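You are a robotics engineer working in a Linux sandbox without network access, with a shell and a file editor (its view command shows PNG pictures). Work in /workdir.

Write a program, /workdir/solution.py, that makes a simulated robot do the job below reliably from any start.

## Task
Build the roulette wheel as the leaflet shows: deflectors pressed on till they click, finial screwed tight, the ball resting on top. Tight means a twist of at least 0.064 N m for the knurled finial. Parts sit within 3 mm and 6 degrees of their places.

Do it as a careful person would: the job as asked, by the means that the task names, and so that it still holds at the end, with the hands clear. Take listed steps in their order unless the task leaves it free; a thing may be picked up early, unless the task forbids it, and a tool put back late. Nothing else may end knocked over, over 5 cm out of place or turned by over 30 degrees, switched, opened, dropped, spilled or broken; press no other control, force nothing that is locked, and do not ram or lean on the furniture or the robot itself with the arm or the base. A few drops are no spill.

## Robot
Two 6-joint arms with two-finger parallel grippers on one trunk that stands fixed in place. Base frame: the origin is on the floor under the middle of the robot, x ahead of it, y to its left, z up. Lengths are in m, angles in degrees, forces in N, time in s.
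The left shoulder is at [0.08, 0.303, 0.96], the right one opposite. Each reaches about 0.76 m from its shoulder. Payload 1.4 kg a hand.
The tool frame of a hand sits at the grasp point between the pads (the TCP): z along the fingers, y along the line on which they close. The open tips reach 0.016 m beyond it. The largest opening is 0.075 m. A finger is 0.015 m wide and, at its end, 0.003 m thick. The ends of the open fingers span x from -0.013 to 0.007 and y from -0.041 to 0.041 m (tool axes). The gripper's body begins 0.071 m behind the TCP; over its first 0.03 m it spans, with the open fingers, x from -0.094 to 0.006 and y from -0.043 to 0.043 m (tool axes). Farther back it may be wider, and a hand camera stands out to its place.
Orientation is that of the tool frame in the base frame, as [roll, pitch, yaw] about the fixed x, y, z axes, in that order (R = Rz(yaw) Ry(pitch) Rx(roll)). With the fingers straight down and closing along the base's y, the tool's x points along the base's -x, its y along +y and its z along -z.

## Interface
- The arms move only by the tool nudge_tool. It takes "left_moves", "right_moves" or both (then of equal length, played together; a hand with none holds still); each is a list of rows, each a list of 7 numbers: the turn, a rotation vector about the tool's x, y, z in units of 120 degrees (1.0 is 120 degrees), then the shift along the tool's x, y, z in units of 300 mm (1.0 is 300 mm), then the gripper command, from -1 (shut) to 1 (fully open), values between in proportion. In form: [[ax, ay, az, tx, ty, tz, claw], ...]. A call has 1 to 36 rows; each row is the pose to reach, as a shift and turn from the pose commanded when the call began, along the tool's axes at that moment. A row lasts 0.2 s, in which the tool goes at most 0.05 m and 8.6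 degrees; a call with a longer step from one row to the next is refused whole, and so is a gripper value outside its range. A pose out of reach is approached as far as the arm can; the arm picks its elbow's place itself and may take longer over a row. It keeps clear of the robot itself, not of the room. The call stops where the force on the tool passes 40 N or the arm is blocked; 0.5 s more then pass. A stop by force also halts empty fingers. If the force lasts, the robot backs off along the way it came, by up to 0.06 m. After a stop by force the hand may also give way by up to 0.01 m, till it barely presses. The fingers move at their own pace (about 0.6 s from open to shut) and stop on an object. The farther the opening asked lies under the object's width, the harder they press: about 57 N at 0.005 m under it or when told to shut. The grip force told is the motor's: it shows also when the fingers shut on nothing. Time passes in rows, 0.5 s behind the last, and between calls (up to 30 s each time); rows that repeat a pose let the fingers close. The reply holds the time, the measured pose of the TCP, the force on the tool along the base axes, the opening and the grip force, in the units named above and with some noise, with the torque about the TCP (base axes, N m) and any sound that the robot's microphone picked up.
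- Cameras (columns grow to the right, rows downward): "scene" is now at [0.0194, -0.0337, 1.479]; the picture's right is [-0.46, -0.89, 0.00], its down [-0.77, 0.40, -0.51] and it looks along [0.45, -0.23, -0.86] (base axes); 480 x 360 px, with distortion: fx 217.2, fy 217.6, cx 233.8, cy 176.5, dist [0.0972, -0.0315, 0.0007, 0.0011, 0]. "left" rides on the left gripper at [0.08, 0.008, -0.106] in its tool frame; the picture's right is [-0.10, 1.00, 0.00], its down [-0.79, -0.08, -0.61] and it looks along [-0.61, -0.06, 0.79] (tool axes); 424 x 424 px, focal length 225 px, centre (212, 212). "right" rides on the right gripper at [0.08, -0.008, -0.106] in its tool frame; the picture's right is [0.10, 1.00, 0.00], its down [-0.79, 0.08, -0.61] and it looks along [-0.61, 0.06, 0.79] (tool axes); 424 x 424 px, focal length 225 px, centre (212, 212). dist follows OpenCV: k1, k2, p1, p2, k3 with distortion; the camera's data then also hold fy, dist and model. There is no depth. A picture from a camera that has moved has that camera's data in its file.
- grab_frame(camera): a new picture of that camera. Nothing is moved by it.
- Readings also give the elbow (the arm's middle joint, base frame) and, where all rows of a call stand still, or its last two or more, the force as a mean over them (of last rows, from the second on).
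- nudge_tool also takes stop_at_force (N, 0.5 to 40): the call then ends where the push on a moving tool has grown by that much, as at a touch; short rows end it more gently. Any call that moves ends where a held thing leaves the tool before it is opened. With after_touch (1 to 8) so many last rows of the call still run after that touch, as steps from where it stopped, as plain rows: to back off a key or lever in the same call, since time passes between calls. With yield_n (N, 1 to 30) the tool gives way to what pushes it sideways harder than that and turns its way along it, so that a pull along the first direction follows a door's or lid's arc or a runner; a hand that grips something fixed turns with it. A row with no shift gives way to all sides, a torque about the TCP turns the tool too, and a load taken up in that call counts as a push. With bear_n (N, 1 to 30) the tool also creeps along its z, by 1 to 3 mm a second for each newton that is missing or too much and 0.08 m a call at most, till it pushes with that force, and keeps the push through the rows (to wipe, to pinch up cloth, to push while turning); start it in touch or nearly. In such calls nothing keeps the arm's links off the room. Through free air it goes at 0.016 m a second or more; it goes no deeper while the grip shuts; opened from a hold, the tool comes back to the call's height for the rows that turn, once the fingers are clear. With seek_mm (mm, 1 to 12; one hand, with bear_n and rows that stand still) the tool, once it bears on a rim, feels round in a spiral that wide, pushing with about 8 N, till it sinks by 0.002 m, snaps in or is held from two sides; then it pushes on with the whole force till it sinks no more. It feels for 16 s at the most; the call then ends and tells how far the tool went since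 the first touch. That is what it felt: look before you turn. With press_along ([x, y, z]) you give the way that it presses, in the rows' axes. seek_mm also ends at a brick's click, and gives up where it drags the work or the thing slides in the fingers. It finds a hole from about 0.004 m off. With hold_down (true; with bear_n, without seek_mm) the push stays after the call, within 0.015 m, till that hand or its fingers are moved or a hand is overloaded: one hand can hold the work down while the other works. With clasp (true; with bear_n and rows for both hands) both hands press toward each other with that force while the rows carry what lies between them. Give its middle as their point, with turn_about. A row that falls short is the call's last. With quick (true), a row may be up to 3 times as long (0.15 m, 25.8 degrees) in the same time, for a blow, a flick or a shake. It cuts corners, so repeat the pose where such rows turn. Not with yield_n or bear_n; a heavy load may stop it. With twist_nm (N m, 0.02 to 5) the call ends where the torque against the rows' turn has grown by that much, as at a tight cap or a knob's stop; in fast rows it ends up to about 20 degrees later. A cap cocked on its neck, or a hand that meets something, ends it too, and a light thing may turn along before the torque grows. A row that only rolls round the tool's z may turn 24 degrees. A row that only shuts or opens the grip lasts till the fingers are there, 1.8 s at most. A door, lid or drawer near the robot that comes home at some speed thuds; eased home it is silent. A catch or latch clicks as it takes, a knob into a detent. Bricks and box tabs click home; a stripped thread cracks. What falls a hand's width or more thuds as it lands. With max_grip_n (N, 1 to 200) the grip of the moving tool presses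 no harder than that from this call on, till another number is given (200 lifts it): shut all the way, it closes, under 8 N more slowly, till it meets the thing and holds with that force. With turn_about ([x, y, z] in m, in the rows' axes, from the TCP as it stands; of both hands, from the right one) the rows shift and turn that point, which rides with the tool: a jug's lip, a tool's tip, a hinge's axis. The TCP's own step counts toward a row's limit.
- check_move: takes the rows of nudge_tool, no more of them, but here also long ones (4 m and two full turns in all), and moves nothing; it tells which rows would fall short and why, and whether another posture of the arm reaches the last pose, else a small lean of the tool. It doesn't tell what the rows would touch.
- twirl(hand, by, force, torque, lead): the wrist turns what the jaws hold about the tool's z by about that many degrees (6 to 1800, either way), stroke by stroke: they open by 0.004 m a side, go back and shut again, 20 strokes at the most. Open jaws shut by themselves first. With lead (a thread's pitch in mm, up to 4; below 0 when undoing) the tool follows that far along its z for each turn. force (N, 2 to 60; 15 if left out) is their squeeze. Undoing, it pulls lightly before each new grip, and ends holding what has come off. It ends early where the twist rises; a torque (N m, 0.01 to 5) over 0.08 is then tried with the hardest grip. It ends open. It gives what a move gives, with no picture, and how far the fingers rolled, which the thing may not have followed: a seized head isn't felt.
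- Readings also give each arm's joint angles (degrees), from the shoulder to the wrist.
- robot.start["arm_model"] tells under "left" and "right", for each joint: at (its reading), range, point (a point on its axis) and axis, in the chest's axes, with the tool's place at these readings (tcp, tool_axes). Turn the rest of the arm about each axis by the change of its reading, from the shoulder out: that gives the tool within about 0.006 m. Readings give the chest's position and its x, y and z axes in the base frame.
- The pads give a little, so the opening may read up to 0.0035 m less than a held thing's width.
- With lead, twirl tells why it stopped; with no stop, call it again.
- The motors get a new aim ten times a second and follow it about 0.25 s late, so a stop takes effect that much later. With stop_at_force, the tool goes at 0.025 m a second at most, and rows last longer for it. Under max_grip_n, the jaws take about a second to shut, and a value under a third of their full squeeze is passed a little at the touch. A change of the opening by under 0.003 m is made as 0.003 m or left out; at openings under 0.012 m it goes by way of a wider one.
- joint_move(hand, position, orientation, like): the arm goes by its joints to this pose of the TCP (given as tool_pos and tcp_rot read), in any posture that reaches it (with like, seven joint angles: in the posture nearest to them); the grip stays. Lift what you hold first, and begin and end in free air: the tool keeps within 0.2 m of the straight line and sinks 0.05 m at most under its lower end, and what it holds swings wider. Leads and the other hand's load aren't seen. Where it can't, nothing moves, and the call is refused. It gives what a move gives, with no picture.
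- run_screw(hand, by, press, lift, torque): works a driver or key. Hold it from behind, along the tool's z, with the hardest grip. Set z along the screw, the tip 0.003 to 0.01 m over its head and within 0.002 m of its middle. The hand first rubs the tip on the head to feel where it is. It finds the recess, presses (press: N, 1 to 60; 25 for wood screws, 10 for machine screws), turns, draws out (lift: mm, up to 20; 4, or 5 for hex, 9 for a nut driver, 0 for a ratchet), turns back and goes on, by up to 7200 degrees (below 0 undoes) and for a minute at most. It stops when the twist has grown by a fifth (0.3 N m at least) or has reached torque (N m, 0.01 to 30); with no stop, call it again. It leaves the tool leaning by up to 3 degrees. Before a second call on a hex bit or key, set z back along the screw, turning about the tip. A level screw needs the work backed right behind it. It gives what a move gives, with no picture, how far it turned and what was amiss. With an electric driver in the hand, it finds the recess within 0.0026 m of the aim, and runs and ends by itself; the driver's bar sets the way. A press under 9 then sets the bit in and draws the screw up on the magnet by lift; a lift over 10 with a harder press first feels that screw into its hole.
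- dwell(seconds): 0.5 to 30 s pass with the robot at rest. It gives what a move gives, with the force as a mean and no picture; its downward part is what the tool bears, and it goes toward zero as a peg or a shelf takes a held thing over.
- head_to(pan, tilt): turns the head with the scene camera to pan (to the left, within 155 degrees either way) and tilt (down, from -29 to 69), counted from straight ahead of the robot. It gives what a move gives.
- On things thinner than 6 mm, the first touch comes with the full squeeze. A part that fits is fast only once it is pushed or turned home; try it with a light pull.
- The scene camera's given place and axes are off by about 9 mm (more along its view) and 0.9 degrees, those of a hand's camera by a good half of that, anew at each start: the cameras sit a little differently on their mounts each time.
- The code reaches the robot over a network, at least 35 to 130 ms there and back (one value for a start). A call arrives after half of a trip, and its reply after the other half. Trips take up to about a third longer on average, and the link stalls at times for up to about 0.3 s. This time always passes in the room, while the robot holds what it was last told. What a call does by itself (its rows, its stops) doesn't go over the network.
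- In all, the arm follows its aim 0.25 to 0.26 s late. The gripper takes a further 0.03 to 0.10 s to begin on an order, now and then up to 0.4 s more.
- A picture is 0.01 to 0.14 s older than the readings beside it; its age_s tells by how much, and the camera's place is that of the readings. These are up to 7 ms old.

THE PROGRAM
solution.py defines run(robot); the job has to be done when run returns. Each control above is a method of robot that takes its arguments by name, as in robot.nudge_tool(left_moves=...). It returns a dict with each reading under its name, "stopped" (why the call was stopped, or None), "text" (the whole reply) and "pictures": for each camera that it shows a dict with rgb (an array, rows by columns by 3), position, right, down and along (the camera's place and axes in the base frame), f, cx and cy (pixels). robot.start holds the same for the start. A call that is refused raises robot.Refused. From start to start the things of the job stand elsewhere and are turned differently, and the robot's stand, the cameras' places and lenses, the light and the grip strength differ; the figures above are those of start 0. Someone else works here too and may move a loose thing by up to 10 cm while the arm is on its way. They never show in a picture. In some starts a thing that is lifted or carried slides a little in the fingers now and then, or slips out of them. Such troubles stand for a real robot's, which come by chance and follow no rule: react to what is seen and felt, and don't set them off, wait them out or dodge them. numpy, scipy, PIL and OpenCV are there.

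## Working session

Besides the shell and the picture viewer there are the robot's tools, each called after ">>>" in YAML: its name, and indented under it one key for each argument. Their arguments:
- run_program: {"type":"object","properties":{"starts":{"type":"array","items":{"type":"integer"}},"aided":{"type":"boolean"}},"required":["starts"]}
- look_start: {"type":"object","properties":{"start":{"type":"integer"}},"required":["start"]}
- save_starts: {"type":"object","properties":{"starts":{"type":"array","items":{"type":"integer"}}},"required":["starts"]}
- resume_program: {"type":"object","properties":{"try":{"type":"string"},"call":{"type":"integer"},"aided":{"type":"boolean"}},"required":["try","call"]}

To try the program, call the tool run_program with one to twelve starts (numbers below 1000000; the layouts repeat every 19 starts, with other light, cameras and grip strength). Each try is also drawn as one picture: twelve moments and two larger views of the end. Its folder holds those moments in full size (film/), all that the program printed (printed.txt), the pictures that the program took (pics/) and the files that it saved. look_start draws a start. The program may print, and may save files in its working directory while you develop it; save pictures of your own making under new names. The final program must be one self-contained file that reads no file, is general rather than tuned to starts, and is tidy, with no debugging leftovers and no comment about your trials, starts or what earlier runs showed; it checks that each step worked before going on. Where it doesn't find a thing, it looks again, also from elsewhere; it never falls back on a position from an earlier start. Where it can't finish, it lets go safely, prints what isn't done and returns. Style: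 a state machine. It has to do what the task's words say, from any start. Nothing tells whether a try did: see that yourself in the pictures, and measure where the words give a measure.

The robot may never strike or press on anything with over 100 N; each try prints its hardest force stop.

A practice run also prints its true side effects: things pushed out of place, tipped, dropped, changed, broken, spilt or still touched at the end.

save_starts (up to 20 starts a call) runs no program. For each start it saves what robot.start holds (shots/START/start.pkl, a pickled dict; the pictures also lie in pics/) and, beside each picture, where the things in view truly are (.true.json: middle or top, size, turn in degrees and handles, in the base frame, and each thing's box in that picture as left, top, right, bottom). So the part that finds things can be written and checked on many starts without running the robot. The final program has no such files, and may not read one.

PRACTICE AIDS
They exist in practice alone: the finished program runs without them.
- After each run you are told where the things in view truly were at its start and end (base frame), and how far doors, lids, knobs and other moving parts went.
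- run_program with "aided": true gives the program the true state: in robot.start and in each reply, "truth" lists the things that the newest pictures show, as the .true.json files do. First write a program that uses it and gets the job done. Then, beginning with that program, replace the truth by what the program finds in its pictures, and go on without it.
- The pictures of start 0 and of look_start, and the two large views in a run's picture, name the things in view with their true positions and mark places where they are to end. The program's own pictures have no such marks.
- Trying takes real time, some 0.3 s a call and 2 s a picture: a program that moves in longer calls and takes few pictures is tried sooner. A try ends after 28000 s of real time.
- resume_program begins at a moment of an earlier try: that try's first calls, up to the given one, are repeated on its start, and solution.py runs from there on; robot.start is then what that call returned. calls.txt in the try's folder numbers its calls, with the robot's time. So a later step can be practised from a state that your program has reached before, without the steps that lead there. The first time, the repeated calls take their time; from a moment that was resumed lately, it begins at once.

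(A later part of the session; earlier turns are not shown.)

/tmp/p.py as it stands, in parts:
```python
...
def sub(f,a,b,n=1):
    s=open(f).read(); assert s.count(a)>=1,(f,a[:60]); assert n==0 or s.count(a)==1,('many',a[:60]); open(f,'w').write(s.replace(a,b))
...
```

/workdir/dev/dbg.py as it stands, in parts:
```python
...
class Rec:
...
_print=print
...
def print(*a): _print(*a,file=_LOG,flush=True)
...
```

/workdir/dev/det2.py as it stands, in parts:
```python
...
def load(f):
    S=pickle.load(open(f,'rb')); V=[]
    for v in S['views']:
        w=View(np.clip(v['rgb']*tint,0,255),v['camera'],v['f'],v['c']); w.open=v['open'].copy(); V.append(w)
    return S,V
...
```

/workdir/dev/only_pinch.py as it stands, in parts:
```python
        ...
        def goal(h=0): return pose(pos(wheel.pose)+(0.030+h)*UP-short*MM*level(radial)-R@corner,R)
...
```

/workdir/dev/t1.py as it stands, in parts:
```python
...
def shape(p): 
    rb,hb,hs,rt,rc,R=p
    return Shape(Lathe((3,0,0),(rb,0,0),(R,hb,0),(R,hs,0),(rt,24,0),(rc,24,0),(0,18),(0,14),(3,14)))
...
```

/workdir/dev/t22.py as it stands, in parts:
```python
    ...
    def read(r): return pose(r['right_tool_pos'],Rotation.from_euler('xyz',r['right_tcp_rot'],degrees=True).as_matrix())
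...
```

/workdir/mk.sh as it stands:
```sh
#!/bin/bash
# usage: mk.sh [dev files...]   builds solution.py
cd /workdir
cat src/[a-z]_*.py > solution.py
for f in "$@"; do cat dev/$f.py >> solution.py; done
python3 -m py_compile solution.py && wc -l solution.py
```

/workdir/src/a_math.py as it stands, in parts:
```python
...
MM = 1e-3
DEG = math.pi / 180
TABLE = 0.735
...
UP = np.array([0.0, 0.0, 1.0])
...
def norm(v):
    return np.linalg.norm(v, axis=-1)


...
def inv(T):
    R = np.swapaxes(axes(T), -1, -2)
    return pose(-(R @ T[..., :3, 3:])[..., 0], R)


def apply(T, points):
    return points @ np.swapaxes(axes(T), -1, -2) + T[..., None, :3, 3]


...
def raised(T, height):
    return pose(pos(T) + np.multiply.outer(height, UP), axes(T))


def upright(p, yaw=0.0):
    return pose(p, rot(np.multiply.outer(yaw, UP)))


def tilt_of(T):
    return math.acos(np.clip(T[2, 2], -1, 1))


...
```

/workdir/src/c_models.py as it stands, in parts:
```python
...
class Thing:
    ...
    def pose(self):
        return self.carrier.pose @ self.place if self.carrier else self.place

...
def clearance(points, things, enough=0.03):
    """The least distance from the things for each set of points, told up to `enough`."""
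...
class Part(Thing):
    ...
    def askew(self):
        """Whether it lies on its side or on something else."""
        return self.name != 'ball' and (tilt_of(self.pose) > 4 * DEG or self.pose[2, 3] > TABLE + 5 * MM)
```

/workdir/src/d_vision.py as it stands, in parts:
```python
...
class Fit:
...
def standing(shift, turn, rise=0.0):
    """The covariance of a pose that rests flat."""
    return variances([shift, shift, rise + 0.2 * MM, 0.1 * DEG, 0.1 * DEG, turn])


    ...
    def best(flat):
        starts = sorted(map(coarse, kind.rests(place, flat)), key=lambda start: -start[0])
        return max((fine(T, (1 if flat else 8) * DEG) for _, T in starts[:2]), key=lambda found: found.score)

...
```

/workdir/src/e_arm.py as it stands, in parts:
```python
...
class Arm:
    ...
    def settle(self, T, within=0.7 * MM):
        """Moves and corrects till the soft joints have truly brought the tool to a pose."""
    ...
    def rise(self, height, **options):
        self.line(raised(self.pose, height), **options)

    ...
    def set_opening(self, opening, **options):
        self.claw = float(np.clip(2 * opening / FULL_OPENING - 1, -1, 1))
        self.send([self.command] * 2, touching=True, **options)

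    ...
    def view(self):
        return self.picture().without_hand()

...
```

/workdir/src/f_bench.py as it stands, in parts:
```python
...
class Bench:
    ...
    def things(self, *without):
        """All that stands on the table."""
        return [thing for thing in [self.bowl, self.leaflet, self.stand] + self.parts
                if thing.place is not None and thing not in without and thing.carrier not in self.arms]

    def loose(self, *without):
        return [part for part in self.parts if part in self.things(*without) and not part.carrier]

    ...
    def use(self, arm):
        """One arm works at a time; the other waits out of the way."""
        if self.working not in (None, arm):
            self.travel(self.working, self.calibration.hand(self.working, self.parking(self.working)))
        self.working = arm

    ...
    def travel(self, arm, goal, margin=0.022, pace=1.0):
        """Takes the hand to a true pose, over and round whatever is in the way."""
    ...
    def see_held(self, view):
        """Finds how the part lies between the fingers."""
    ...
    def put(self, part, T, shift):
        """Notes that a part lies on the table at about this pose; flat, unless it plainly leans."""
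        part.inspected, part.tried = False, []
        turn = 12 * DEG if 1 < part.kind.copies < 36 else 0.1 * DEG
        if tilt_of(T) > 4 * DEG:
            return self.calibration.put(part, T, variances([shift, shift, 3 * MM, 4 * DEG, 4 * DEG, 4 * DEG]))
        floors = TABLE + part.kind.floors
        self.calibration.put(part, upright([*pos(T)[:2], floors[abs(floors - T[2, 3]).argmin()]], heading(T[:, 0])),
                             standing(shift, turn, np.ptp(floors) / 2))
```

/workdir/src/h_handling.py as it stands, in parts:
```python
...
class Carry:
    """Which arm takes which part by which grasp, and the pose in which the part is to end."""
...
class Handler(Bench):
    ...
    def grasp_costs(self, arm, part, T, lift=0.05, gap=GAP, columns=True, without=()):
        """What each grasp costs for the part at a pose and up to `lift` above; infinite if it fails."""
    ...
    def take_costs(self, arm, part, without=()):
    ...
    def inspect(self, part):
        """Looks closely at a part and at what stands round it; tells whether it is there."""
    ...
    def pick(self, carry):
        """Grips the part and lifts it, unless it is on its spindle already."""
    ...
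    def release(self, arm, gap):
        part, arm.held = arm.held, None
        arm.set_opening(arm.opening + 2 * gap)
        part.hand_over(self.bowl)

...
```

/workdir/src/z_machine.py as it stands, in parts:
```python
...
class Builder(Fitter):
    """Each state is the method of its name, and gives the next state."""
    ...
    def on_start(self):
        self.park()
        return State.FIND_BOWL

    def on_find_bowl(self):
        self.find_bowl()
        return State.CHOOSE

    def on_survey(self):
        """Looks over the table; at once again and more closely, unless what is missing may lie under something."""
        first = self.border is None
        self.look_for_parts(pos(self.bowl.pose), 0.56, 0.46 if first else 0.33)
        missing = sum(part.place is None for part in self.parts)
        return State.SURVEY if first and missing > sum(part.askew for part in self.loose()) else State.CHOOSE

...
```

```bash
cd /workdir && cat src/k_fitting.py src/z_machine.py
```

```text
# -------------------------------------------------------------------------------------- fitting

class Fitter(Handler):
    """Fits the held part into the bowl.  Heights count from the part's goal."""
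    TWIST, TWIST_GRIP, THREAD, THREAD_PITCH, MOST_STROKES = 0.11, 16, 6 * MM, 1 * MM, 50
    AIMS = np.array(4 * [(0, 0)] + [(1.5, 0), (-1.5, 0), (3, 0), (-3, 0), (0, 0), (0, 1.5), (0, -1.5)]) * MM
    SUNK = 3.3 * MM

    def hand_at(self, carry, height, aside=0.0):
        return pose(height * UP + aside) @ self.bowl.pose @ carry.goal @ inv(carry.part.place)

    def offset(self, carry):
        return pos(carry.part.pose) - pos(self.bowl.pose @ carry.goal)

    def look(self, carry):
        """Where the part is from its goal, by sight."""
        self.check_grip(carry.arm)
        view = carry.arm.view()
        self.see_held(view)
        self.check_bowl(view)
        return self.offset(carry)

    def align(self, carry, height, within):
        self.look(carry)
        carry.arm.settle(self.hand_at(carry, height), within)
        trace('aligned', height / MM, gap(carry.arm.pose, self.hand_at(carry, height)) / spread(MM, DEG))

    def approach(self, carry):
        kind = carry.part.kind
        self.travel(carry.arm, self.hand_at(carry, max(SPINDLE_TOP, kind.gate) + 0.025 - kind.seat))
        self.align(carry, kind.gate - kind.seat + 0.012, 1.2 * MM)

    def lower(self, carry, height, aside=0.0, **options):
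        """Lowers the part, which the soft arm does gently; gives the height at which it then is."""
        carry.arm.line(self.hand_at(carry, height, aside), touching=True, **options)
        trace('lower', height / MM, self.offset(carry) / MM, carry.arm.force, carry.arm.sounds, carry.arm.reply['stopped'])
        return self.offset(carry)[2]

    def wriggle(self, carry, height):
        """Lowers the part slowly, in small circles, so that it finds its way over an edge."""
        arm, u = carry.arm, np.arange(1, 31) / 30
        circles = 2 * MM * np.minimum(u / 0.2, (1 - u) / 0.15).clip(0, 1)[:, None] * level(u * 8 * math.pi)
        step = gap(arm.command_for(self.hand_at(carry, height)), arm.command)
        path = moved(arm.command, np.outer(u, step))
        arm.send(pose(pos(path) + circles, axes(path)), touching=True)
        trace('wriggle', height / MM, self.offset(carry) / MM, arm.force)
        return self.offset(carry)[2]

    def centre(self, carry, height):
        """Feels where a ring lies in the hand, from how far it can go each way round the spindle's thin end."""
        arm, part, ends = carry.arm, carry.part, []
        arm.settle(self.hand_at(carry, height))
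        for way in level(QUARTERS[[0, 2, 1, 3]]):
            self.lower(carry, height, 7 * MM * way)
            ends.append(self.offset(carry) * [1, 1, 0])
        trace('centre', np.mean(ends, 0) / MM)
        shift = pose(-np.mean(ends, 0) @ axes(arm.pose))
        part.place, part.gripped = shift @ part.place, shift @ part.gripped

    def twist(self, carry, height):
        """Presses the part down with a twist, for a close fit binds at some turns.  The wheel and cross go back."""
        arm, part, goal = carry.arm, carry.part, carry.goal
        carry.goal = max(goal @ upright((0, 0, 0), np.array([15, -15]) * DEG),
                         key=lambda T: arm.reaches(self.bowl.pose @ raised(T, height) @ inv(part.place)))
        reached = self.lower(carry, height)
        if part.kind.copies < 36:
            carry.goal = goal
            reached = self.lower(carry, height)
        return reached

    def dabs(self, carry):
        """Dabs the part onto its peg or spindle till it holds fast; yields how far it sank and missed the aim.

        The camera cannot tell how far off the part is, but where it rests on the top, that is known.
        """
        arm, part, gate = carry.arm, carry.part, carry.part.kind.gate - carry.part.kind.seat
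        self.approach(carry)
        self.look(carry)
        for count, (along, across) in enumerate(self.AIMS):
            aim = along * unit(np.cross(arm.pose[:3, 1], -UP)) + across * arm.pose[:3, 1]
            arm.dab(self.hand_at(carry, gate, aim))
            sunk = gate - self.look(carry)[2]
            trace('dab', count, self.offset(carry) / MM, aim / MM, arm.force)
            if sunk < (0 if count else self.SUNK):
                ray = unit(pos(part.place) - pos(arm.mount))
                slope = arm.pose[2, :3] @ ray
                shift = pose(ray * sunk * slope / (slope ** 2 + 0.06))
                part.place, part.gripped = shift @ part.place, shift @ part.gripped
            trace('rests', self.offset(carry) / MM)
            yield sunk, norm((self.offset(carry) - aim)[:2])
            down = self.offset(carry)[2] < gate - self.SUNK
            self.lower(carry, gate + 5 * MM, self.offset(carry) * [1, 1, 0])
            if down and arm.force[2] < -3.5:
                return
        raise Trouble(f'the {part.name} did not go on')

    def is_threaded(self, carry):
        offset = self.offset(carry)
        return norm(offset[:2]) < 5 * MM and offset[2] < carry.part.kind.gate - carry.part.kind.seat

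    def engage(self, carry):
        """Gets the part onto the spindle."""
        for sunk, _ in self.dabs(carry):
            if sunk > self.SUNK:
                return

    def withdraw(self, carry, gap=4 * MM):
        arm = carry.arm
        arm.rise(0, touching=True)
        if arm.held:
            self.release(arm, gap)
        arm.rise(max(SPINDLE_TOP + TABLE + TIP + 0.015 - arm.pose[2, 3], 0.035))

    def press(self, carry):
        """Presses a deflector down, and harder if that took it onto its peg; tells whether it clicked."""
        aside = self.offset(carry) * [1, 1, 0]
        for force in (8, 14, 22):
            self.lower(carry, 0, aside, push=-force * UP)
            carry.fast = 'snap' in carry.arm.sounds or 'click' in carry.arm.sounds
            if carry.fast or self.lower(carry, 0, aside) > self.SUNK:
                break
        return carry.fast

    def press_on(self, carry):
        """Presses a deflector onto its peg till it clicks, or holds against a light pull."""
        carry.arm.sounds = ''
        if not any((miss < 2 * MM or sunk > self.SUNK) and self.press(carry) for sunk, miss in self.dabs(carry)):
            self.press(carry)
        self.withdraw(carry, 3 * MM)

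    def slide_down(self, carry):
        """Takes a ring over the spindle's shoulder and on as far as the hand can go."""
        kind = carry.part.kind
        shoulder, height, sticks = SHOULDER - kind.seat, self.offset(carry)[2], 0
        for _ in range(20):
            if height > shoulder - 7 * MM:
                if sticks % 3:
                    self.centre(carry, shoulder + 3 * MM)
                else:
                    self.look(carry)
                carry.arm.settle(self.hand_at(carry, shoulder + 5 * MM), 0.5 * MM)
                height = self.wriggle(carry, shoulder - 7 * MM)
            target = max(height - 0.015, kind.drop - 4 * MM)
            height = self.lower(carry, target)
            if height > max(target + 5 * MM, kind.drop + self.SUNK):
                sticks += 1
                if kind.copies == 36 or height < shoulder - 7 * MM:
                    height = self.twist(carry, target - min(sticks - 1, 4) * 2 * MM)
            if height < kind.drop + self.SUNK and target < kind.drop:
                return
            if sticks > 6:
                break
        raise Trouble(f'the {kind.name} sticks on the spindle')

    def slide_on(self, carry):
        """A part on the spindle may hold on to the bowl, so it is always let go before the hand lifts."""
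        if self.is_threaded(carry):
            turn = heading((inv(self.bowl.pose @ carry.goal) @ carry.part.pose)[:, 0])
            self.swing_round(carry, turn, 0, self.offset(carry)[2], touching=True)
            if carry.part.kind.copies == 36:
                self.twist(carry, self.offset(carry)[2] - 4 * MM)
        else:
            self.engage(carry)
        try:
            self.slide_down(carry)
        finally:
            self.withdraw(carry)

    def stroke_ends(self, carry):
        """How far the hand can swing about the spindle, anticlockwise and clockwise."""
        arm, angles = carry.arm, np.arange(-200, 201, 5) * DEG
        hands = self.bowl.pose @ upright((0, 0, 0), angles) @ carry.goal @ inv(carry.part.place)
        barred = angles[(arm.reaches(hands) < 8 * DEG) | (self.room(hands, 0.036, self.things()) < 3 * MM)]
        return (min(barred[barred > 0].min(initial=4) - 5 * DEG, 100 * DEG),
                max(barred[barred < 0].max(initial=-4) + 5 * DEG, -100 * DEG))

    def swing_round(self, carry, start, end, height, **options):
        """Swings the hand about the spindle; gives the angle at which it then is."""
        arm, first = carry.arm, self.hand_at(carry, 0)

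        def commands(u):
            turns = upright((0, 0, 0), start + u * (end - start))
            hands = raised(self.bowl.pose @ turns @ inv(self.bowl.pose) @ first, height)
            return arm.chain.forward(arm.joints_for(hands) + arm.sag)

        arm.send(arm.eased(commands), **options)
        return heading((inv(self.bowl.pose) @ arm.pose @ inv(first) @ self.bowl.pose)[:, 0])

    def tighten(self, carry):
        """Turns the finial stroke by stroke, till it takes the twist twice running."""
        arm, (back, forth) = carry.arm, self.stroke_ends(carry)
        trace('ends', back / DEG, forth / DEG)
        angle, height, stops = 0.0, min(self.offset(carry)[2], self.THREAD), 0
        for _ in range(self.MOST_STROKES):
            reached = self.swing_round(carry, angle, forth, height - 3 * MM, touching=True, twist_nm=self.TWIST)
            height = max(height - self.THREAD_PITCH * (angle - reached) / (2 * math.pi), 0)
            stops = stops + 1 if arm.reply['stopped'] else 0
            trace('stroke', angle / DEG, reached / DEG, height / MM, self.offset(carry) / MM, arm.force, arm.reply[arm.side + '_ft_torque'], bool(arm.reply['stopped']))
            carry.fast = stops > 1 and angle - reached < 20 * DEG
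            if carry.fast:
                return
            arm.set_opening(carry.part.kind.width + 9 * MM)
            angle = self.swing_round(carry, reached, back, height)
            arm.settle(self.bowl.pose @ upright((0, 0, 0), angle) @ inv(self.bowl.pose) @ self.hand_at(carry, height),
                       1.2 * MM)
            arm.set_opening(0, max_grip_n=self.TWIST_GRIP)
            if arm.opening < carry.part.kind.width - 6 * MM:
                break
        raise Trouble('the finial did not get tight')

    def screw_on(self, carry):
        if not self.is_threaded(carry):
            self.engage(carry)
        try:
            self.tighten(carry)
        finally:
            self.withdraw(carry)

    def lay_on(self, carry):
        """Lays the ball into the finial's cup."""
        self.approach(carry)
        self.align(carry, 4 * MM, 0.5 * MM)
        self.align(carry, 4 * MM, 0.5 * MM)
        for depth in (3 * MM, 7 * MM, 11 * MM):
            if self.lower(carry, -depth) > 2.5 * MM - depth:
                break
        self.withdraw(carry, 5 * MM)

    def seen_height(self, view, part, goal):
        """How far above its goal a view shows a part, on the goal's axis, and how well."""
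        self.check_bowl(view)
        shifts, best = grid(steps(MM, 0.5 * MM), steps(MM, 0.5 * MM), steps(4 * MM, 0.5 * MM)), (0.0, 0.0)
        for height in np.arange(0, part.kind.gate - part.kind.seat + 8 * MM, 8 * MM):
            T = raised(self.bowl.pose @ goal, height)
            edges = view.outline(part.shape, T, self.things(part))
            scores = view.score_shifts(edges, T, shifts, 0.7) * min(len(edges) / 25, 1)
            best = max(best, (scores.max(), height + shifts[scores.argmax(), 2]))
        trace('height', part.name, best[0], best[1] / MM)
        return best[::-1]

    def is_home(self, carry):
        """Looks whether a part sits at its seat, or has dropped beyond the fingers; if not, notes where it is."""
        arm, part, target = carry.arm, carry.part, pos(self.bowl.pose @ carry.seat)
        for turn in (None, 40 * DEG, -40 * DEG):
            view = arm.view() if turn is None else self.look_at(
                arm, target, 0.15 + SPINDLE_TOP - part.kind.seat, yaw=heading(target - arm.chain.base) + turn)
            height, score = self.seen_height(view, part, carry.seat)
            shows, place = score > (0.7 if part.name == 'ball' else 0.35), raised(carry.seat, height)
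            twist, sure = 0.0, True
            if part.name == 'wheel':
                T = self.bowl.pose @ raised(carry.goal, height)
                twist, sure = wrap(heading(carry.goal[:, 0]) + wheel_turn(view, T)), green_pocket(view, T) is not None
            low = height < max(4.2 * MM, part.kind.drop - 4 * MM)
            home = shows or carry.fast if part.name == 'deflector' else shows and low and abs(twist) < 3.5 * DEG
            if sure and (home or shows and low):
                break
        part.place, part.inspected = carry.seat if home else place @ upright((0, 0, 0), twist), True
        if not (shows or home):
            self.lose(part)
        return home and (carry.fast or part.name != 'finial')


# ---------------------------------------------------------------------------- the state machine

State = Enum('State', 'START FIND_BOWL SURVEY CHOOSE SEARCH INSPECT SHIFT_BOWL PICK TOW SET_DOWN FIT VERIFY '
                      'RECOVER FINISH END')


class Builder(Fitter):
    """Each state is the method of its name, and gives the next state."""
    ORDER = 'spacer', 'bearing', 'wheel', 'cone', 'turret', 'cross', 'collar', 'finial', 'ball'
    MOST_TROUBLES, MOST_CARRIES = 8, 12

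    def __init__(self, robot):
        super().__init__(robot)
        pegs = [('deflector', PEG_RADIUS * level(angle)) for angle in QUARTERS]
        self.todo = [(KINDS[name], pose(place + KINDS[name].seat * UP))
                     for name, place in pegs + [(name, 0) for name in self.ORDER]]
        self.fitted = []
        self.carry = None
        self.troubles = self.carries = self.searches = 0

    def run(self):
        state = State.START
        while state is not State.END:
            trace('STATE', state.name, len(self.todo), self.arms[0].reply['clock'])
            try:
                state = getattr(self, 'on_' + state.name.lower())()
            except (Trouble, self.robot.Refused, ValueError) as trouble:
                print(f'{state.name}: {trouble}')
                self.troubles += 1
                state = State.RECOVER if self.troubles < 2 * self.MOST_TROUBLES else State.END
        print('Not done: ' + ', '.join(kind.name for kind, _ in self.todo) if self.todo else 'The wheel is built.')

    def on_start(self):
        self.park()
        return State.FIND_BOWL

    def on_find_bowl(self):
        self.find_bowl()
        return State.CHOOSE

    def on_survey(self):
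        """Looks over the table; at once again and more closely, unless what is missing may lie under something."""
        first = self.border is None
        self.look_for_parts(pos(self.bowl.pose), 0.56, 0.46 if first else 0.33)
        missing = sum(part.place is None for part in self.parts)
        return State.SURVEY if first and missing > sum(part.askew for part in self.loose()) else State.CHOOSE

    def seats(self, kind):
        return [seat for other, seat in self.todo if other is kind]

    def options(self, kind):
        """Carries in their order of rank: to lay flat what leans, for the next step, to clear its way."""
        for arm in self.arms:
            if arm.held:
                if arm.held.kind is kind and self.bowl_found and self.troubles < 2:
                    yield self.plan([arm.held], self.seats(kind))
                yield self.plan([arm.held], [])
                raise Trouble(f'no place for the {arm.held.name}')
        for part in self.loose():
            if part in self.suspects:
                yield Carry(np.inf, part)
        for part in self.loose():
            if part.askew:
                yield self.plan([part], self.seats(part.kind))
        wanted = [part for part in self.parts if part.kind is kind and part in self.things(*self.fitted)]
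        if not wanted:
            return
        if kind.name == 'wheel' and self.troubles < 3:
            yield self.plan_tow(wanted[0])
        yield self.plan(wanted, self.seats(kind))
        for part in wanted:
            if not part.inspected:
                yield Carry(np.inf, part)
        for other in self.in_the_way(wanted):
            yield self.plan([other], [])
        yield self.plan_shift(wanted, self.seats(kind))

    def on_choose(self):
        if not self.todo or self.carries > self.MOST_CARRIES:
            return State.FINISH
        holding = any(arm.held for arm in self.arms)
        if not self.bowl_found and not (holding and self.troubles > 1):
            return State.FIND_BOWL
        if self.border is None:
            return State.SURVEY
        if self.carry and self.carry.part.carrier is self.bowl and not self.carry.part.inspected:
            return State.VERIFY
        if self.leads and not holding:
            return State.SEARCH
        self.carry = carry = next((carry for carry in self.options(self.todo[0][0]) if carry.part), None)
        if carry is None:
            return State.SEARCH
        if carry.part is self.bowl:
            return State.SHIFT_BOWL
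        trace('carry', carry.part.name, carry.cost, carry.arm and carry.arm.side, carry.arm and (carry.part.kind.pitch[carry.grasp[1]] / DEG), 'seat' if carry.seat is not None else 'table', None if carry.goal is None else pos(carry.goal))
        if carry.part.carrier in self.arms:
            return State.SET_DOWN if carry.seat is None else State.FIT
        return State.PICK if carry.part.inspected else State.INSPECT

    def on_search(self):
        """Looks for missing parts where they may have got to, or else everywhere."""
        if self.leads:
            place = self.leads.pop()
            if any(part.place is None for part in self.parts):
                self.look_for_parts(place, 0.15, 0.36)
            return State.CHOOSE
        self.searches += 1
        if self.searches > 1:
            self.mistaken.clear()
        return State.SURVEY if self.searches < 4 else State.FINISH

    def on_inspect(self):
        part = self.carry.part
        self.suspects = [other for other in self.suspects if other is not part]
        part.inspected = len(part.tried) < 4 and self.inspect(part)
        if not part.inspected:
            print(f'The {part.name} is not where it seemed to be.')
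            self.mistaken.setdefault(part.kind, []).append(pos(part.pose))
            self.lose(part)
        return State.CHOOSE

    def on_shift_bowl(self):
        self.carries += 3
        self.shift(self.carry)
        return State.FIND_BOWL

    def on_pick(self):
        self.carries += 1
        self.pick(self.carry)
        return State.TOW if self.carry.towed else State.SET_DOWN if self.carry.seat is None else State.FIT

    def on_tow(self):
        self.tow(self.carry.arm, self.carry.towed)
        return State.SET_DOWN

    def on_set_down(self):
        self.set_down(self.carry)
        return State.CHOOSE

    def on_fit(self):
        way = {'deflector': self.press_on, 'finial': self.screw_on, 'ball': self.lay_on}
        way.get(self.carry.part.name, self.slide_on)(self.carry)
        return State.VERIFY

    def on_verify(self):
        if not self.is_home(self.carry):
            raise Trouble(f'the {self.carry.part.name} is not at its seat')
        self.fitted.append(self.carry.part)
        self.todo = [step for step in self.todo if step[1] is not self.carry.seat]
        self.troubles = self.carries = self.searches = 0
        return State.CHOOSE

    def on_recover(self):
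        if self.working:
            self.check_grip(self.working)
            self.working.rise(max(TABLE + SPINDLE_TOP + 0.05 - self.working.pose[2, 3], 0))
        return State.FINISH if self.troubles > self.MOST_TROUBLES else State.CHOOSE

    def on_finish(self):
        for arm in self.arms:
            carry = arm.held and self.plan([arm.held], [])
            if carry and carry.part:
                self.set_down(carry)
        self.use(None)
        return State.END


def run(robot):
    Builder(robot).run()
```

```bash
cd /workdir && ls dev && cat dev/t_lay.py | head -60 && ls shots | head -80 | tr '\n' ' ' && ls shots/1000 shots/1000/pics
```

```text
aid.py
ba.py
bak
bowl_fit.pkl
bowlba.py
close.pkl
cq.py
crop.py
data.py
dbg.py
det.py
det.sh
det2.py
ds.py
e1.py
e2.py
e3.py
e4.py
e5.py
e6.py
edges.py
eng.py
env.py
errfit.py
g.sh
grip_fit.pkl
grip_obs.pkl
gripba.py
gripba2.py
hd.py
kin.py
layouts.pkl
lg.sh
lib0.py
mk_heads.py
mkset.py
mv.py
names.py
only_cam.py
only_defl.py
only_drag.py
only_pinch.py
only_reach.py
only_shift.py
only_survey.py
only_wheel.py
ov.py
p.py
prof.py
rec.py
rep.sh
replay.py
rp.py
rq.py
sets
sight.pkl
slam.py
sm.py
sv.py
t1.py
t10.py
t11.py
t12.py
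t13.py
t2.py
t20.py
t21.py
t22.py
t23.py
t24.py
t25.py
t26.py
t27.py
t28.py
t29.py
t3.py
t30.py
t31.py
t32.py
t33.py
t34.py
t35.py
t36.py
t37.py
t38.py
t39.py
t4.py
t40.py
t41.py
t42.py
t43.py
t44.py
t45.py
t5.py
t6.py
t7.py
t8.py
t9.py
t_b2.py
t_ball.py
t_calls.py
t_cast.py
t_cast2.py
t_cast3.py
t_close.py
t_cmd.py
t_fs.py
t_jag.py
t_kin.py
t_lay.py
t_mc.py
t_mc0.py
t_miss.py
t_mv.py
t_push.py
t_roll.py
t_sb.py
t_slips.py
t_tow.py
t_tr.py
t_worker.py
th.py
tr.py
up.py
views.py
x1.py
x10.py
x2.py
x3.py
x4.py
x5.py
x6.py
x7.py
x8.py
x9.py
xb.py
zoom.py
import glob,pickle,numpy as np,os,re
L={}
for d in sorted(glob.glob('/workdir/runs/06[13]*'))+sorted(glob.glob('/workdir/runs/04[4-7]*')):
    st=int(d.split('start')[-1])%19
    if st in L or not os.path.exists(d+'/log.pkl'): continue
    s,log,_=pickle.load(open(d+'/log.pkl','rb')); K=[]
    def note(T):
        for t in T:
            if not re.search('roulette|spacer|bearing|wheel|cone|turret|cross|collar|finial|deflector|stand',t['name']): continue
            same=[k for k in K if k['name']==t['name']]
            if len(same)<(4 if 'defl' in t['name'] else 1) and all(np.linalg.norm(np.subtract(k['centre'],t['centre']))>0.005 for k in same): K.append(t)
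    note(s.get('truth') or [])
    for n,kw,r,_ in log:
        if 'max_grip_n' in kw: break
        note(r.get('truth') or [])
    L[st]=K
pickle.dump(L,open('/workdir/dev/layouts.pkl','wb'))
R={'cone':49,'turret':18,'cross':45,'collar':10,'finial':13,'deflector':12.7,'spacer':11,'bearing':15,'wheel':85,'stand':16,'bowl':139}
for st in sorted(L):
    K=[(next((k for k in R if k in t['name']),None),np.array(t['centre'])*1e3,t) for t in L[st]]; K=[k for k in K if k[0]]
    print(st,len(L[st]),[(n,t['tilt'],int(c[2]-735)) for n,c,t in K if t['tilt']],'|',[(a[0],b[0],int(np.linalg.norm((a[1]-b[1])[:2])-R[a[0]]-R[b[0]])) for i,a in enumerate(K) for b in K[:i] if np.linalg.norm((a[1]-b[1])[:2])<R[a[0]]+R[b[0]]+8])
0 1 10 1000 1001 1002 1003 1004 1005 1006 1007 1008 1009 1010 1011 1012 1013 1014 1015 1016 1017 1018 1019 1020 1021 1022 1023 1024 1025 1026 1027 1028 1029 1030 1031 1032 1033 1034 1035 1036 1037 1038 1039 11 12 13 14 15 16 17 18 2 3 4 5 6 7 8 9 shots/1000:
pics
start.pkl

shots/1000/pics:
000_left.json
000_left.png
000_left.true.json
000_right.json
000_right.png
000_right.true.json
000_scene.json
000_scene.png
000_scene.true.json
```

```bash
cd /workdir && cat > /tmp/l.py <<'E'
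import pickle,numpy as np
L=pickle.load(open('/workdir/dev/layouts.pkl','rb'))
R={'cone':49,'turret':18,'cross':45,'collar':10,'finial':13,'deflector':12.7,'spacer':11,'bearing':15,'wheel':85,'stand':16,'bowl':139}
for st in sorted(L):
    K=[(next((k for k in R if k in t['name']),None),np.array(t['centre'])*1e3,t) for t in L[st]]; K=[k for k in K if k[0]]
    print(st,len(L[st]),[(n,t['tilt'],int(c[2]-735)) for n,c,t in K if t['tilt']],'|',[(a[0],b[0],int(np.linalg.norm((a[1]-b[1])[:2]))) for i,a in enumerate(K) for b in K[:i] if np.linalg.norm((a[1]-b[1])[:2])<R[a[0]]+R[b[0]]+8])
E
python3 /tmp/l.py
```

```text
0 16 [] | []
1 16 [('cone', 7, 20)] | [('cross', 'cone', 68)]
2 16 [] | [('cross', 'turret', 67)]
3 16 [('cone', 7, 20)] | [('cross', 'cone', 83), ('deflector', 'cone', 47)]
4 16 [] | []
6 16 [] | []
7 16 [] | []
8 16 [('turret', 28, 19)] | [('cross', 'turret', 23)]
9 15 [('cone', 9, 21)] | [('cross', 'cone', 83), ('deflector', 'cone', 63)]
10 16 [('turret', 23, 18)] | [('deflector', 'turret', 19)]
11 16 [('cone', 8, 21), ('turret', 20, 17), ('cross', 1, 6)] | [('cross', 'turret', 59), ('deflector', 'cone', 39)]
12 16 [('cone', 7, 20)] | [('cross', 'cone', 68)]
13 16 [] | []
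14 16 [] | []
15 16 [('finial', 90, 13)] | [('finial', 'cross', 37)]
16 16 [] | []
17 16 [('cone', 10, 23), ('cross', 1, 6)] | [('cross', 'cone', 42)]
18 16 [('cone', 7, 20)] | [('cross', 'cone', 76)]
```

```bash
cd /workdir && cat dev/dbg.py dev/only_shift.py dev/p.py dev/rep.sh; cat dev/up.py
```

```text
import pickle, time, traceback
np.set_printoptions(linewidth=200,suppress=True,precision=2)
class Rec:
    def __init__(s,robot): s.r=robot; s.start=robot.start; s.Refused=robot.Refused; s.log=[]; s.pics=0; s.marks=[]
    def __getattr__(s,name):
        def call(**kw):
            try: rep=getattr(s.r,name)(**kw)
            except s.Refused as e: s.log.append((name,kw,{'refused':str(e)},None)); raise
            if name!='grab_frame': rep={k:v for k,v in rep.items() if k!='pictures'}
            s.log.append((name,kw,rep,None))
            if name=='grab_frame': rep['pictures'][kw['camera']]['call']=len(s.log)
            if rep.get('heard'): print('   HEARD',rep['heard'],'call',len(s.log))
            if rep.get('stopped'): print('   STOPPED',str(rep['stopped'])[:80],'call',len(s.log))
            return rep
        return call
_print=print
_LOG=open('log.txt','w')
def print(*a): _print(*a,file=_LOG,flush=True)
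def show_truth(robot,name):
    T=[r for n,kw,r,_ in robot.log if n=='grab_frame'][-1].get('truth') or []; bw=[t for t in T if 'bowl' in t['name']]
    for t in T:
        if name in t['name'] and bw and norm(np.subtract(t['centre'],bw[0]['centre'])[:2])<0.15:
            B=upright([*bw[0]['centre'][:2],TABLE],bw[0]['yaw']*DEG); print('  TRUTH',t['name'],(np.array(t['centre'])-pos(B))@axes(B)*1e3,'yaw',t['yaw']-bw[0]['yaw'],'tilt',t['tilt'])
_verify=Builder.on_verify
def _v(self):
    name=self.carry.part.name
    try: return _verify(self)
    finally: show_truth(self.robot,name)
Builder.on_verify=_v
_accept=Bench.accept
def _a(self,view,thing,found,*a,**k):
    ROBOT.marks.append((view.call,thing.name,view.camera,thing.pose,found.pose,found.score)); global _CALL; _CALL=view.call
    r=_accept(self,view,thing,found,*a,**k); _CALL=None; return r
Bench.accept=_a; _CALL=None
_held=Bench.see_held
def _h(self,view,*a,**k):
    p=view.arm.held; T=p.pose; r=_held(self,view,*a,**k); ROBOT.marks.append((view.call,p.name,view.camera,T,p.pose,0.0)); return r
Bench.see_held=_h
_init=HandView.__init__
def _i(self,arm,picture): _init(self,arm,picture); self.call=picture.get('call',0)
HandView.__init__=_i
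def trace(*items):
    if items[0]=='STATE': items+=('cpu',int(time.process_time()))
    print(*[f'{x:.2f}' if isinstance(x,float) else x for x in items],f'#{_CALL or len(ROBOT.log)}')
def run(robot):
    global ROBOT,B
    ROBOT=Rec(robot); B=Builder(ROBOT)
    try: B.run()
    except Exception: print(traceback.format_exc()); _print(traceback.format_exc()[-400:])
    _print('left',[k.name for k,_ in B.todo],'cpu',int(time.process_time()))
    pickle.dump((robot.start,ROBOT.log,ROBOT.marks),open('log.pkl','wb'))

_WAYS=[180,90,0]
def _choose(self):
    if not self.bowl_found: return State.FIND_BOWL
    if self.border is None: return State.SURVEY
    show_truth(self.robot,'zzz'); print('BOWL',pos(self.bowl.pose),heading(self.bowl.pose[:,0])/DEG,self.bowl_shift/MM,[(t['centre'],t['yaw'],t['tilt']) for t in [r for n,kw,r,_ in self.robot.log if n=='grab_frame'][-1].get('truth') or [] if 'bowl' in t['name']])
    while _WAYS:
        way=_WAYS.pop(0); others=[t for t in self.things(self.bowl) if not t.carrier]
        for d in (0,20,-20,40,-40):
            pull=self.MOST_SHIFT*level(np.array((way+d)*DEG))-self.bowl_shift
            if clearance(apply(pose(pull)@self.bowl.pose,BARE_BOWL.points),others)>0.01:
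                self.carry=min(self.rim_grips(pull,0),key=lambda c:c.cost); print('SHIFT',pull/MM,self.carry.cost)
                if np.isfinite(self.carry.cost): return State.SHIFT_BOWL
    return State.FINISH
Builder.on_choose=_choose
import re
def sub(f,a,b,n=1):
    s=open(f).read(); assert s.count(a)>=1,(f,a[:60]); assert n==0 or s.count(a)==1,('many',a[:60]); open(f,'w').write(s.replace(a,b))
def between(f,a,b,new):
    s=open(f).read(); i=s.index(a); j=s.index(b,i+1) if b else len(s); open(f,'w').write(s[:i]+new+s[j:])
#!/bin/bash
for d in /workdir/runs/$1_start*; do echo "== $(basename $d) $(grep -c 'STATE SHIFT' $d/log.txt) shifts; $(grep 'TRUTH roulette ball' $d/log.txt | tail -1 | sed -E 's/ +/ /g' | cut -c1-50)"; grep -n -E "^[A-Z_]+: |STOPPED|not where|No close|Traceback|HEARD (thud|crack)" $d/log.txt | grep -v "torque grew" | cut -c1-110; done
"""up.py: state of a run at a call, carried over into the CURRENT sources.  exec this; gives B and all names."""
import sys,pickle,os,time
sys.path.insert(0,'/workdir/dev'); import rp
exec(open('/workdir/dev/env.py').read()); exec(compile(open('/workdir/src/z_machine.py').read(),'z','exec'))
def state(run,upto):
    f=f'/tmp/state_{os.path.basename(rp.rundir(run))}_{upto}.pkl'
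    if not os.path.exists(f):
        ns=rp.replay(run,upto); b=ns['B']; c=b.calibration; T=[b.bowl,b.leaflet,b.stand]+b.parts; O=T+b.arms
        D=dict(errors=c.errors,cov=c.covariance,postures=c.postures,order=[T.index(t) for t in c.things],
               things=[(t.place,O.index(t.carrier) if t.carrier else None,{k:getattr(t,k) for k in('grasp','gripped','inspected','tried') if hasattr(t,k)}) for t in T],
               arms=[{k:v for k,v in vars(a).items() if k not in('robot','calibration','chain','held')} for a in b.arms],
               border=b.border,ground=b.ground,todo=[(k.name,s) for k,s in b.todo],cal=[b.arms.index(a) for a in b.calibrated],
               working=b.working and b.arms.index(b.working),fitted=[T.index(t) for t in b.fitted])
        pickle.dump(D,open(f,'wb'))
    D=pickle.load(open(f,'rb')); start,log,_=pickle.load(open(rp.rundir(run)+'/log.pkl','rb'))
    B=Builder(rp.Fake(start,log,10**9)); B.robot.k=upto; c=B.calibration; T=[B.bowl,B.leaflet,B.stand]+B.parts; O=T+B.arms
    c.errors,c.covariance,c.postures,c.things=D['errors'],D['cov'],D['postures'],[T[i] for i in D['order']]
    for t,(place,car,more) in zip(T,D['things']):
        t.place,t.carrier=place,None if car is None else O[car]; vars(t).update(more)
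        if t.carrier in B.arms: t.carrier.held=t
    for a,v in zip(B.arms,D['arms']): vars(a).update(v)
    B.border,B.ground,B.todo=D['border'],D['ground'],[(KINDS[k],s) for k,s in D['todo']]; B.calibrated={B.arms[i] for i in D['cal']}
    B.working=None if D['working'] is None else B.arms[D['working']]; B.fitted=[T[i] for i in D['fitted']]; B.bowl_found=True; B.log=log
    return B
def part(B,name,k=0): return [p for p in B.parts if p.name==name][k]
def show(c): print('carry',c.part and c.part.name,round(c.cost,2),c.arm and c.arm.side,c.arm and round(c.part.kind.pitch[c.grasp[1]]/DEG),'seat' if c.seat is not None else 'table',None if c.goal is None else (pos(c.goal),round(tilt_of(c.goal)/DEG)))
```

```bash
cd /workdir && python3 - <<'E'
exec(open('dev/p.py').read())
sub('src/c_models.py','''        """Whether it lies on its side or on something else."""
        return self.name != 'ball' and (tilt_of(self.pose) > 4 * DEG or self.pose[2, 3] > TABLE + 5 * MM)''',
'''        """Whether it is tilted, or rests on some other loose part."""
        perched = not self.carrier and self.pose[2, 3] > TABLE + 5 * MM
        return self.name != 'ball' and (tilt_of(self.pose) > 4 * DEG or perched)''')
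sub('src/f_bench.py','standing(shift, turn, np.ptp(floors) / 2))','standing(shift, turn, min(np.ptp(floors), shift / 2) / 2))')
E
cat > dev/only_scramble.py <<'E'

class Again:
    def __init__(s,robot,start): s.r=robot; s.start=start; s.Refused=robot.Refused
    def __getattr__(s,n): return getattr(s.r,n)
def _truth(b,names):
    for t in [r for n,kw,r,_ in ROBOT.log if n=='grab_frame'][-1].get('truth') or []:
        if any(n in t['name'] for n in names): print('SCR',t['name'],t['centre'],t['yaw'],t['tilt'])
def _heap(b,top,under,offset,height):
    part=[p for p in b.loose() if p.name==top][0]; best=None
    for low in [p for p in b.loose() if p.name==under]:
        for a in range(0,360,90):
            T=upright(apply(low.pose@upright((0,0,0),a*DEG),np.array([offset])*MM)[0]*[1,1,0]+(TABLE+height*MM)*UP)
            if clearance(apply(T,part.shape.points),b.things(part,low))<0.01: continue
            for arm in b.arms:
                takes=b.take_costs(arm,part); puts=b.grasp_costs(arm,part,T,without=[low])
                tot=takes.min(0)+puts.min(0); c=tot.argmin(); i,j=takes[:,c].argmin(),puts[:,c].argmin()
                if np.isfinite(tot[c]) and (best is None or tot[c]<best[0].cost): best=Carry(tot[c],part,arm,(i,c),T@part.kind.turns[j-i]),low
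    if best is None: print('SCR no way',top,under); return
    carry,low=best; arm=carry.arm; b.inspect(low); b.inspect(part); b.pick(carry); b.see_held(arm.view())
    T=carry.goal@inv(part.place); b.travel(arm,raised(T,0.04)); arm.settle(raised(T,0.01),MM); arm.settle(raised(T,0.002),MM)
    b.release(arm,b.GAP); part.carrier=None; part.place=carry.goal; arm.rise(0.06); arm.view(); _truth(b,[top,under])
def run(robot):
    global ROBOT,B
    ROBOT=Rec(robot); b=Builder(ROBOT)
    try:
        b.on_start(); b.on_find_bowl(); b.on_survey()
        for job in _JOBS[int(abs(robot.start['head pan, tilt'][0])*10)%len(_JOBS)]:
            try: _heap(b,*job)
            except Trouble as t: print('SCR trouble',t)
        b.use(None)
        for arm in b.arms: arm.set_opening(0.075)
        start=dict(robot.start); start.update(b.arms[1].reply); start['head pan, tilt']=robot.start['head pan, tilt']
        start['pictures']={s:ROBOT.grab_frame(camera=s)['pictures'][s] for s in ('left','right')}
        B=Builder(Again(ROBOT,start))
        for new,old in zip(B.arms,b.arms): new.command,new.sag,new.taken_up,new.play=old.command,old.sag,old.taken_up,old.play
        print('SCR fresh'); B.run()
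        _print('left',[k.name for k,_ in B.todo],'cpu',int(time.process_time()))
    except Exception: print(traceback.format_exc()); _print(traceback.format_exc()[-400:])
    pickle.dump((robot.start,ROBOT.log,ROBOT.marks),open('log.pkl','wb'))
_JOBS=[[('cone','cross',(10,4,0),11),('collar','deflector',(0,8,0),10)],
       [('collar','cross',(17,21,0),8),('finial','deflector',(0,9,0),10),('cone','deflector',(22,0,0),10)],
       [('finial','cross',(17,23,0),8),('collar','deflector',(13,0,0),10),('turret','deflector',(0,8,0),10)]]
E
./mk.sh dbg only_scramble; python3 dev/names.py; python3 - <<'E'
import pickle
for s in range(19):
    st=pickle.load(open(f'/workdir/shots/{s}/start.pkl','rb')); print(s,st['head pan, tilt'],int(abs(st['head pan, tilt'][0])*10)%3, end=' | ')
E
```

```text
2513 solution.py
0 [-27.3, 59.6] 0 | 1 [-33.4, 50.5] 1 | 2 [8.7, 60.0] 0 | 3 [-42.1, 52.9] 1 | 4 [-28.9, 56.1] 1 | 5 [-30.5, 63.8] 2 | 6 [6.3, 54.1] 0 | 7 [6.9, 58.1] 0 | 8 [-25.7, 55.2] 2 | 9 [-16.7, 63.9] 2 | 10 [-27.5, 60.1] 2 | 11 [-21.2, 60.7] 2 | 12 [-28.3, 53.1] 1 | 13 [-0.3, 56.5] 0 | 14 [-28.5, 53.4] 0 | 15 [-43.9, 65.4] 1 | 16 [-30.9, 54.6] 0 | 17 [-29.4, 59.2] 0 | 18 [-28.2, 58.8] 0 | 
```

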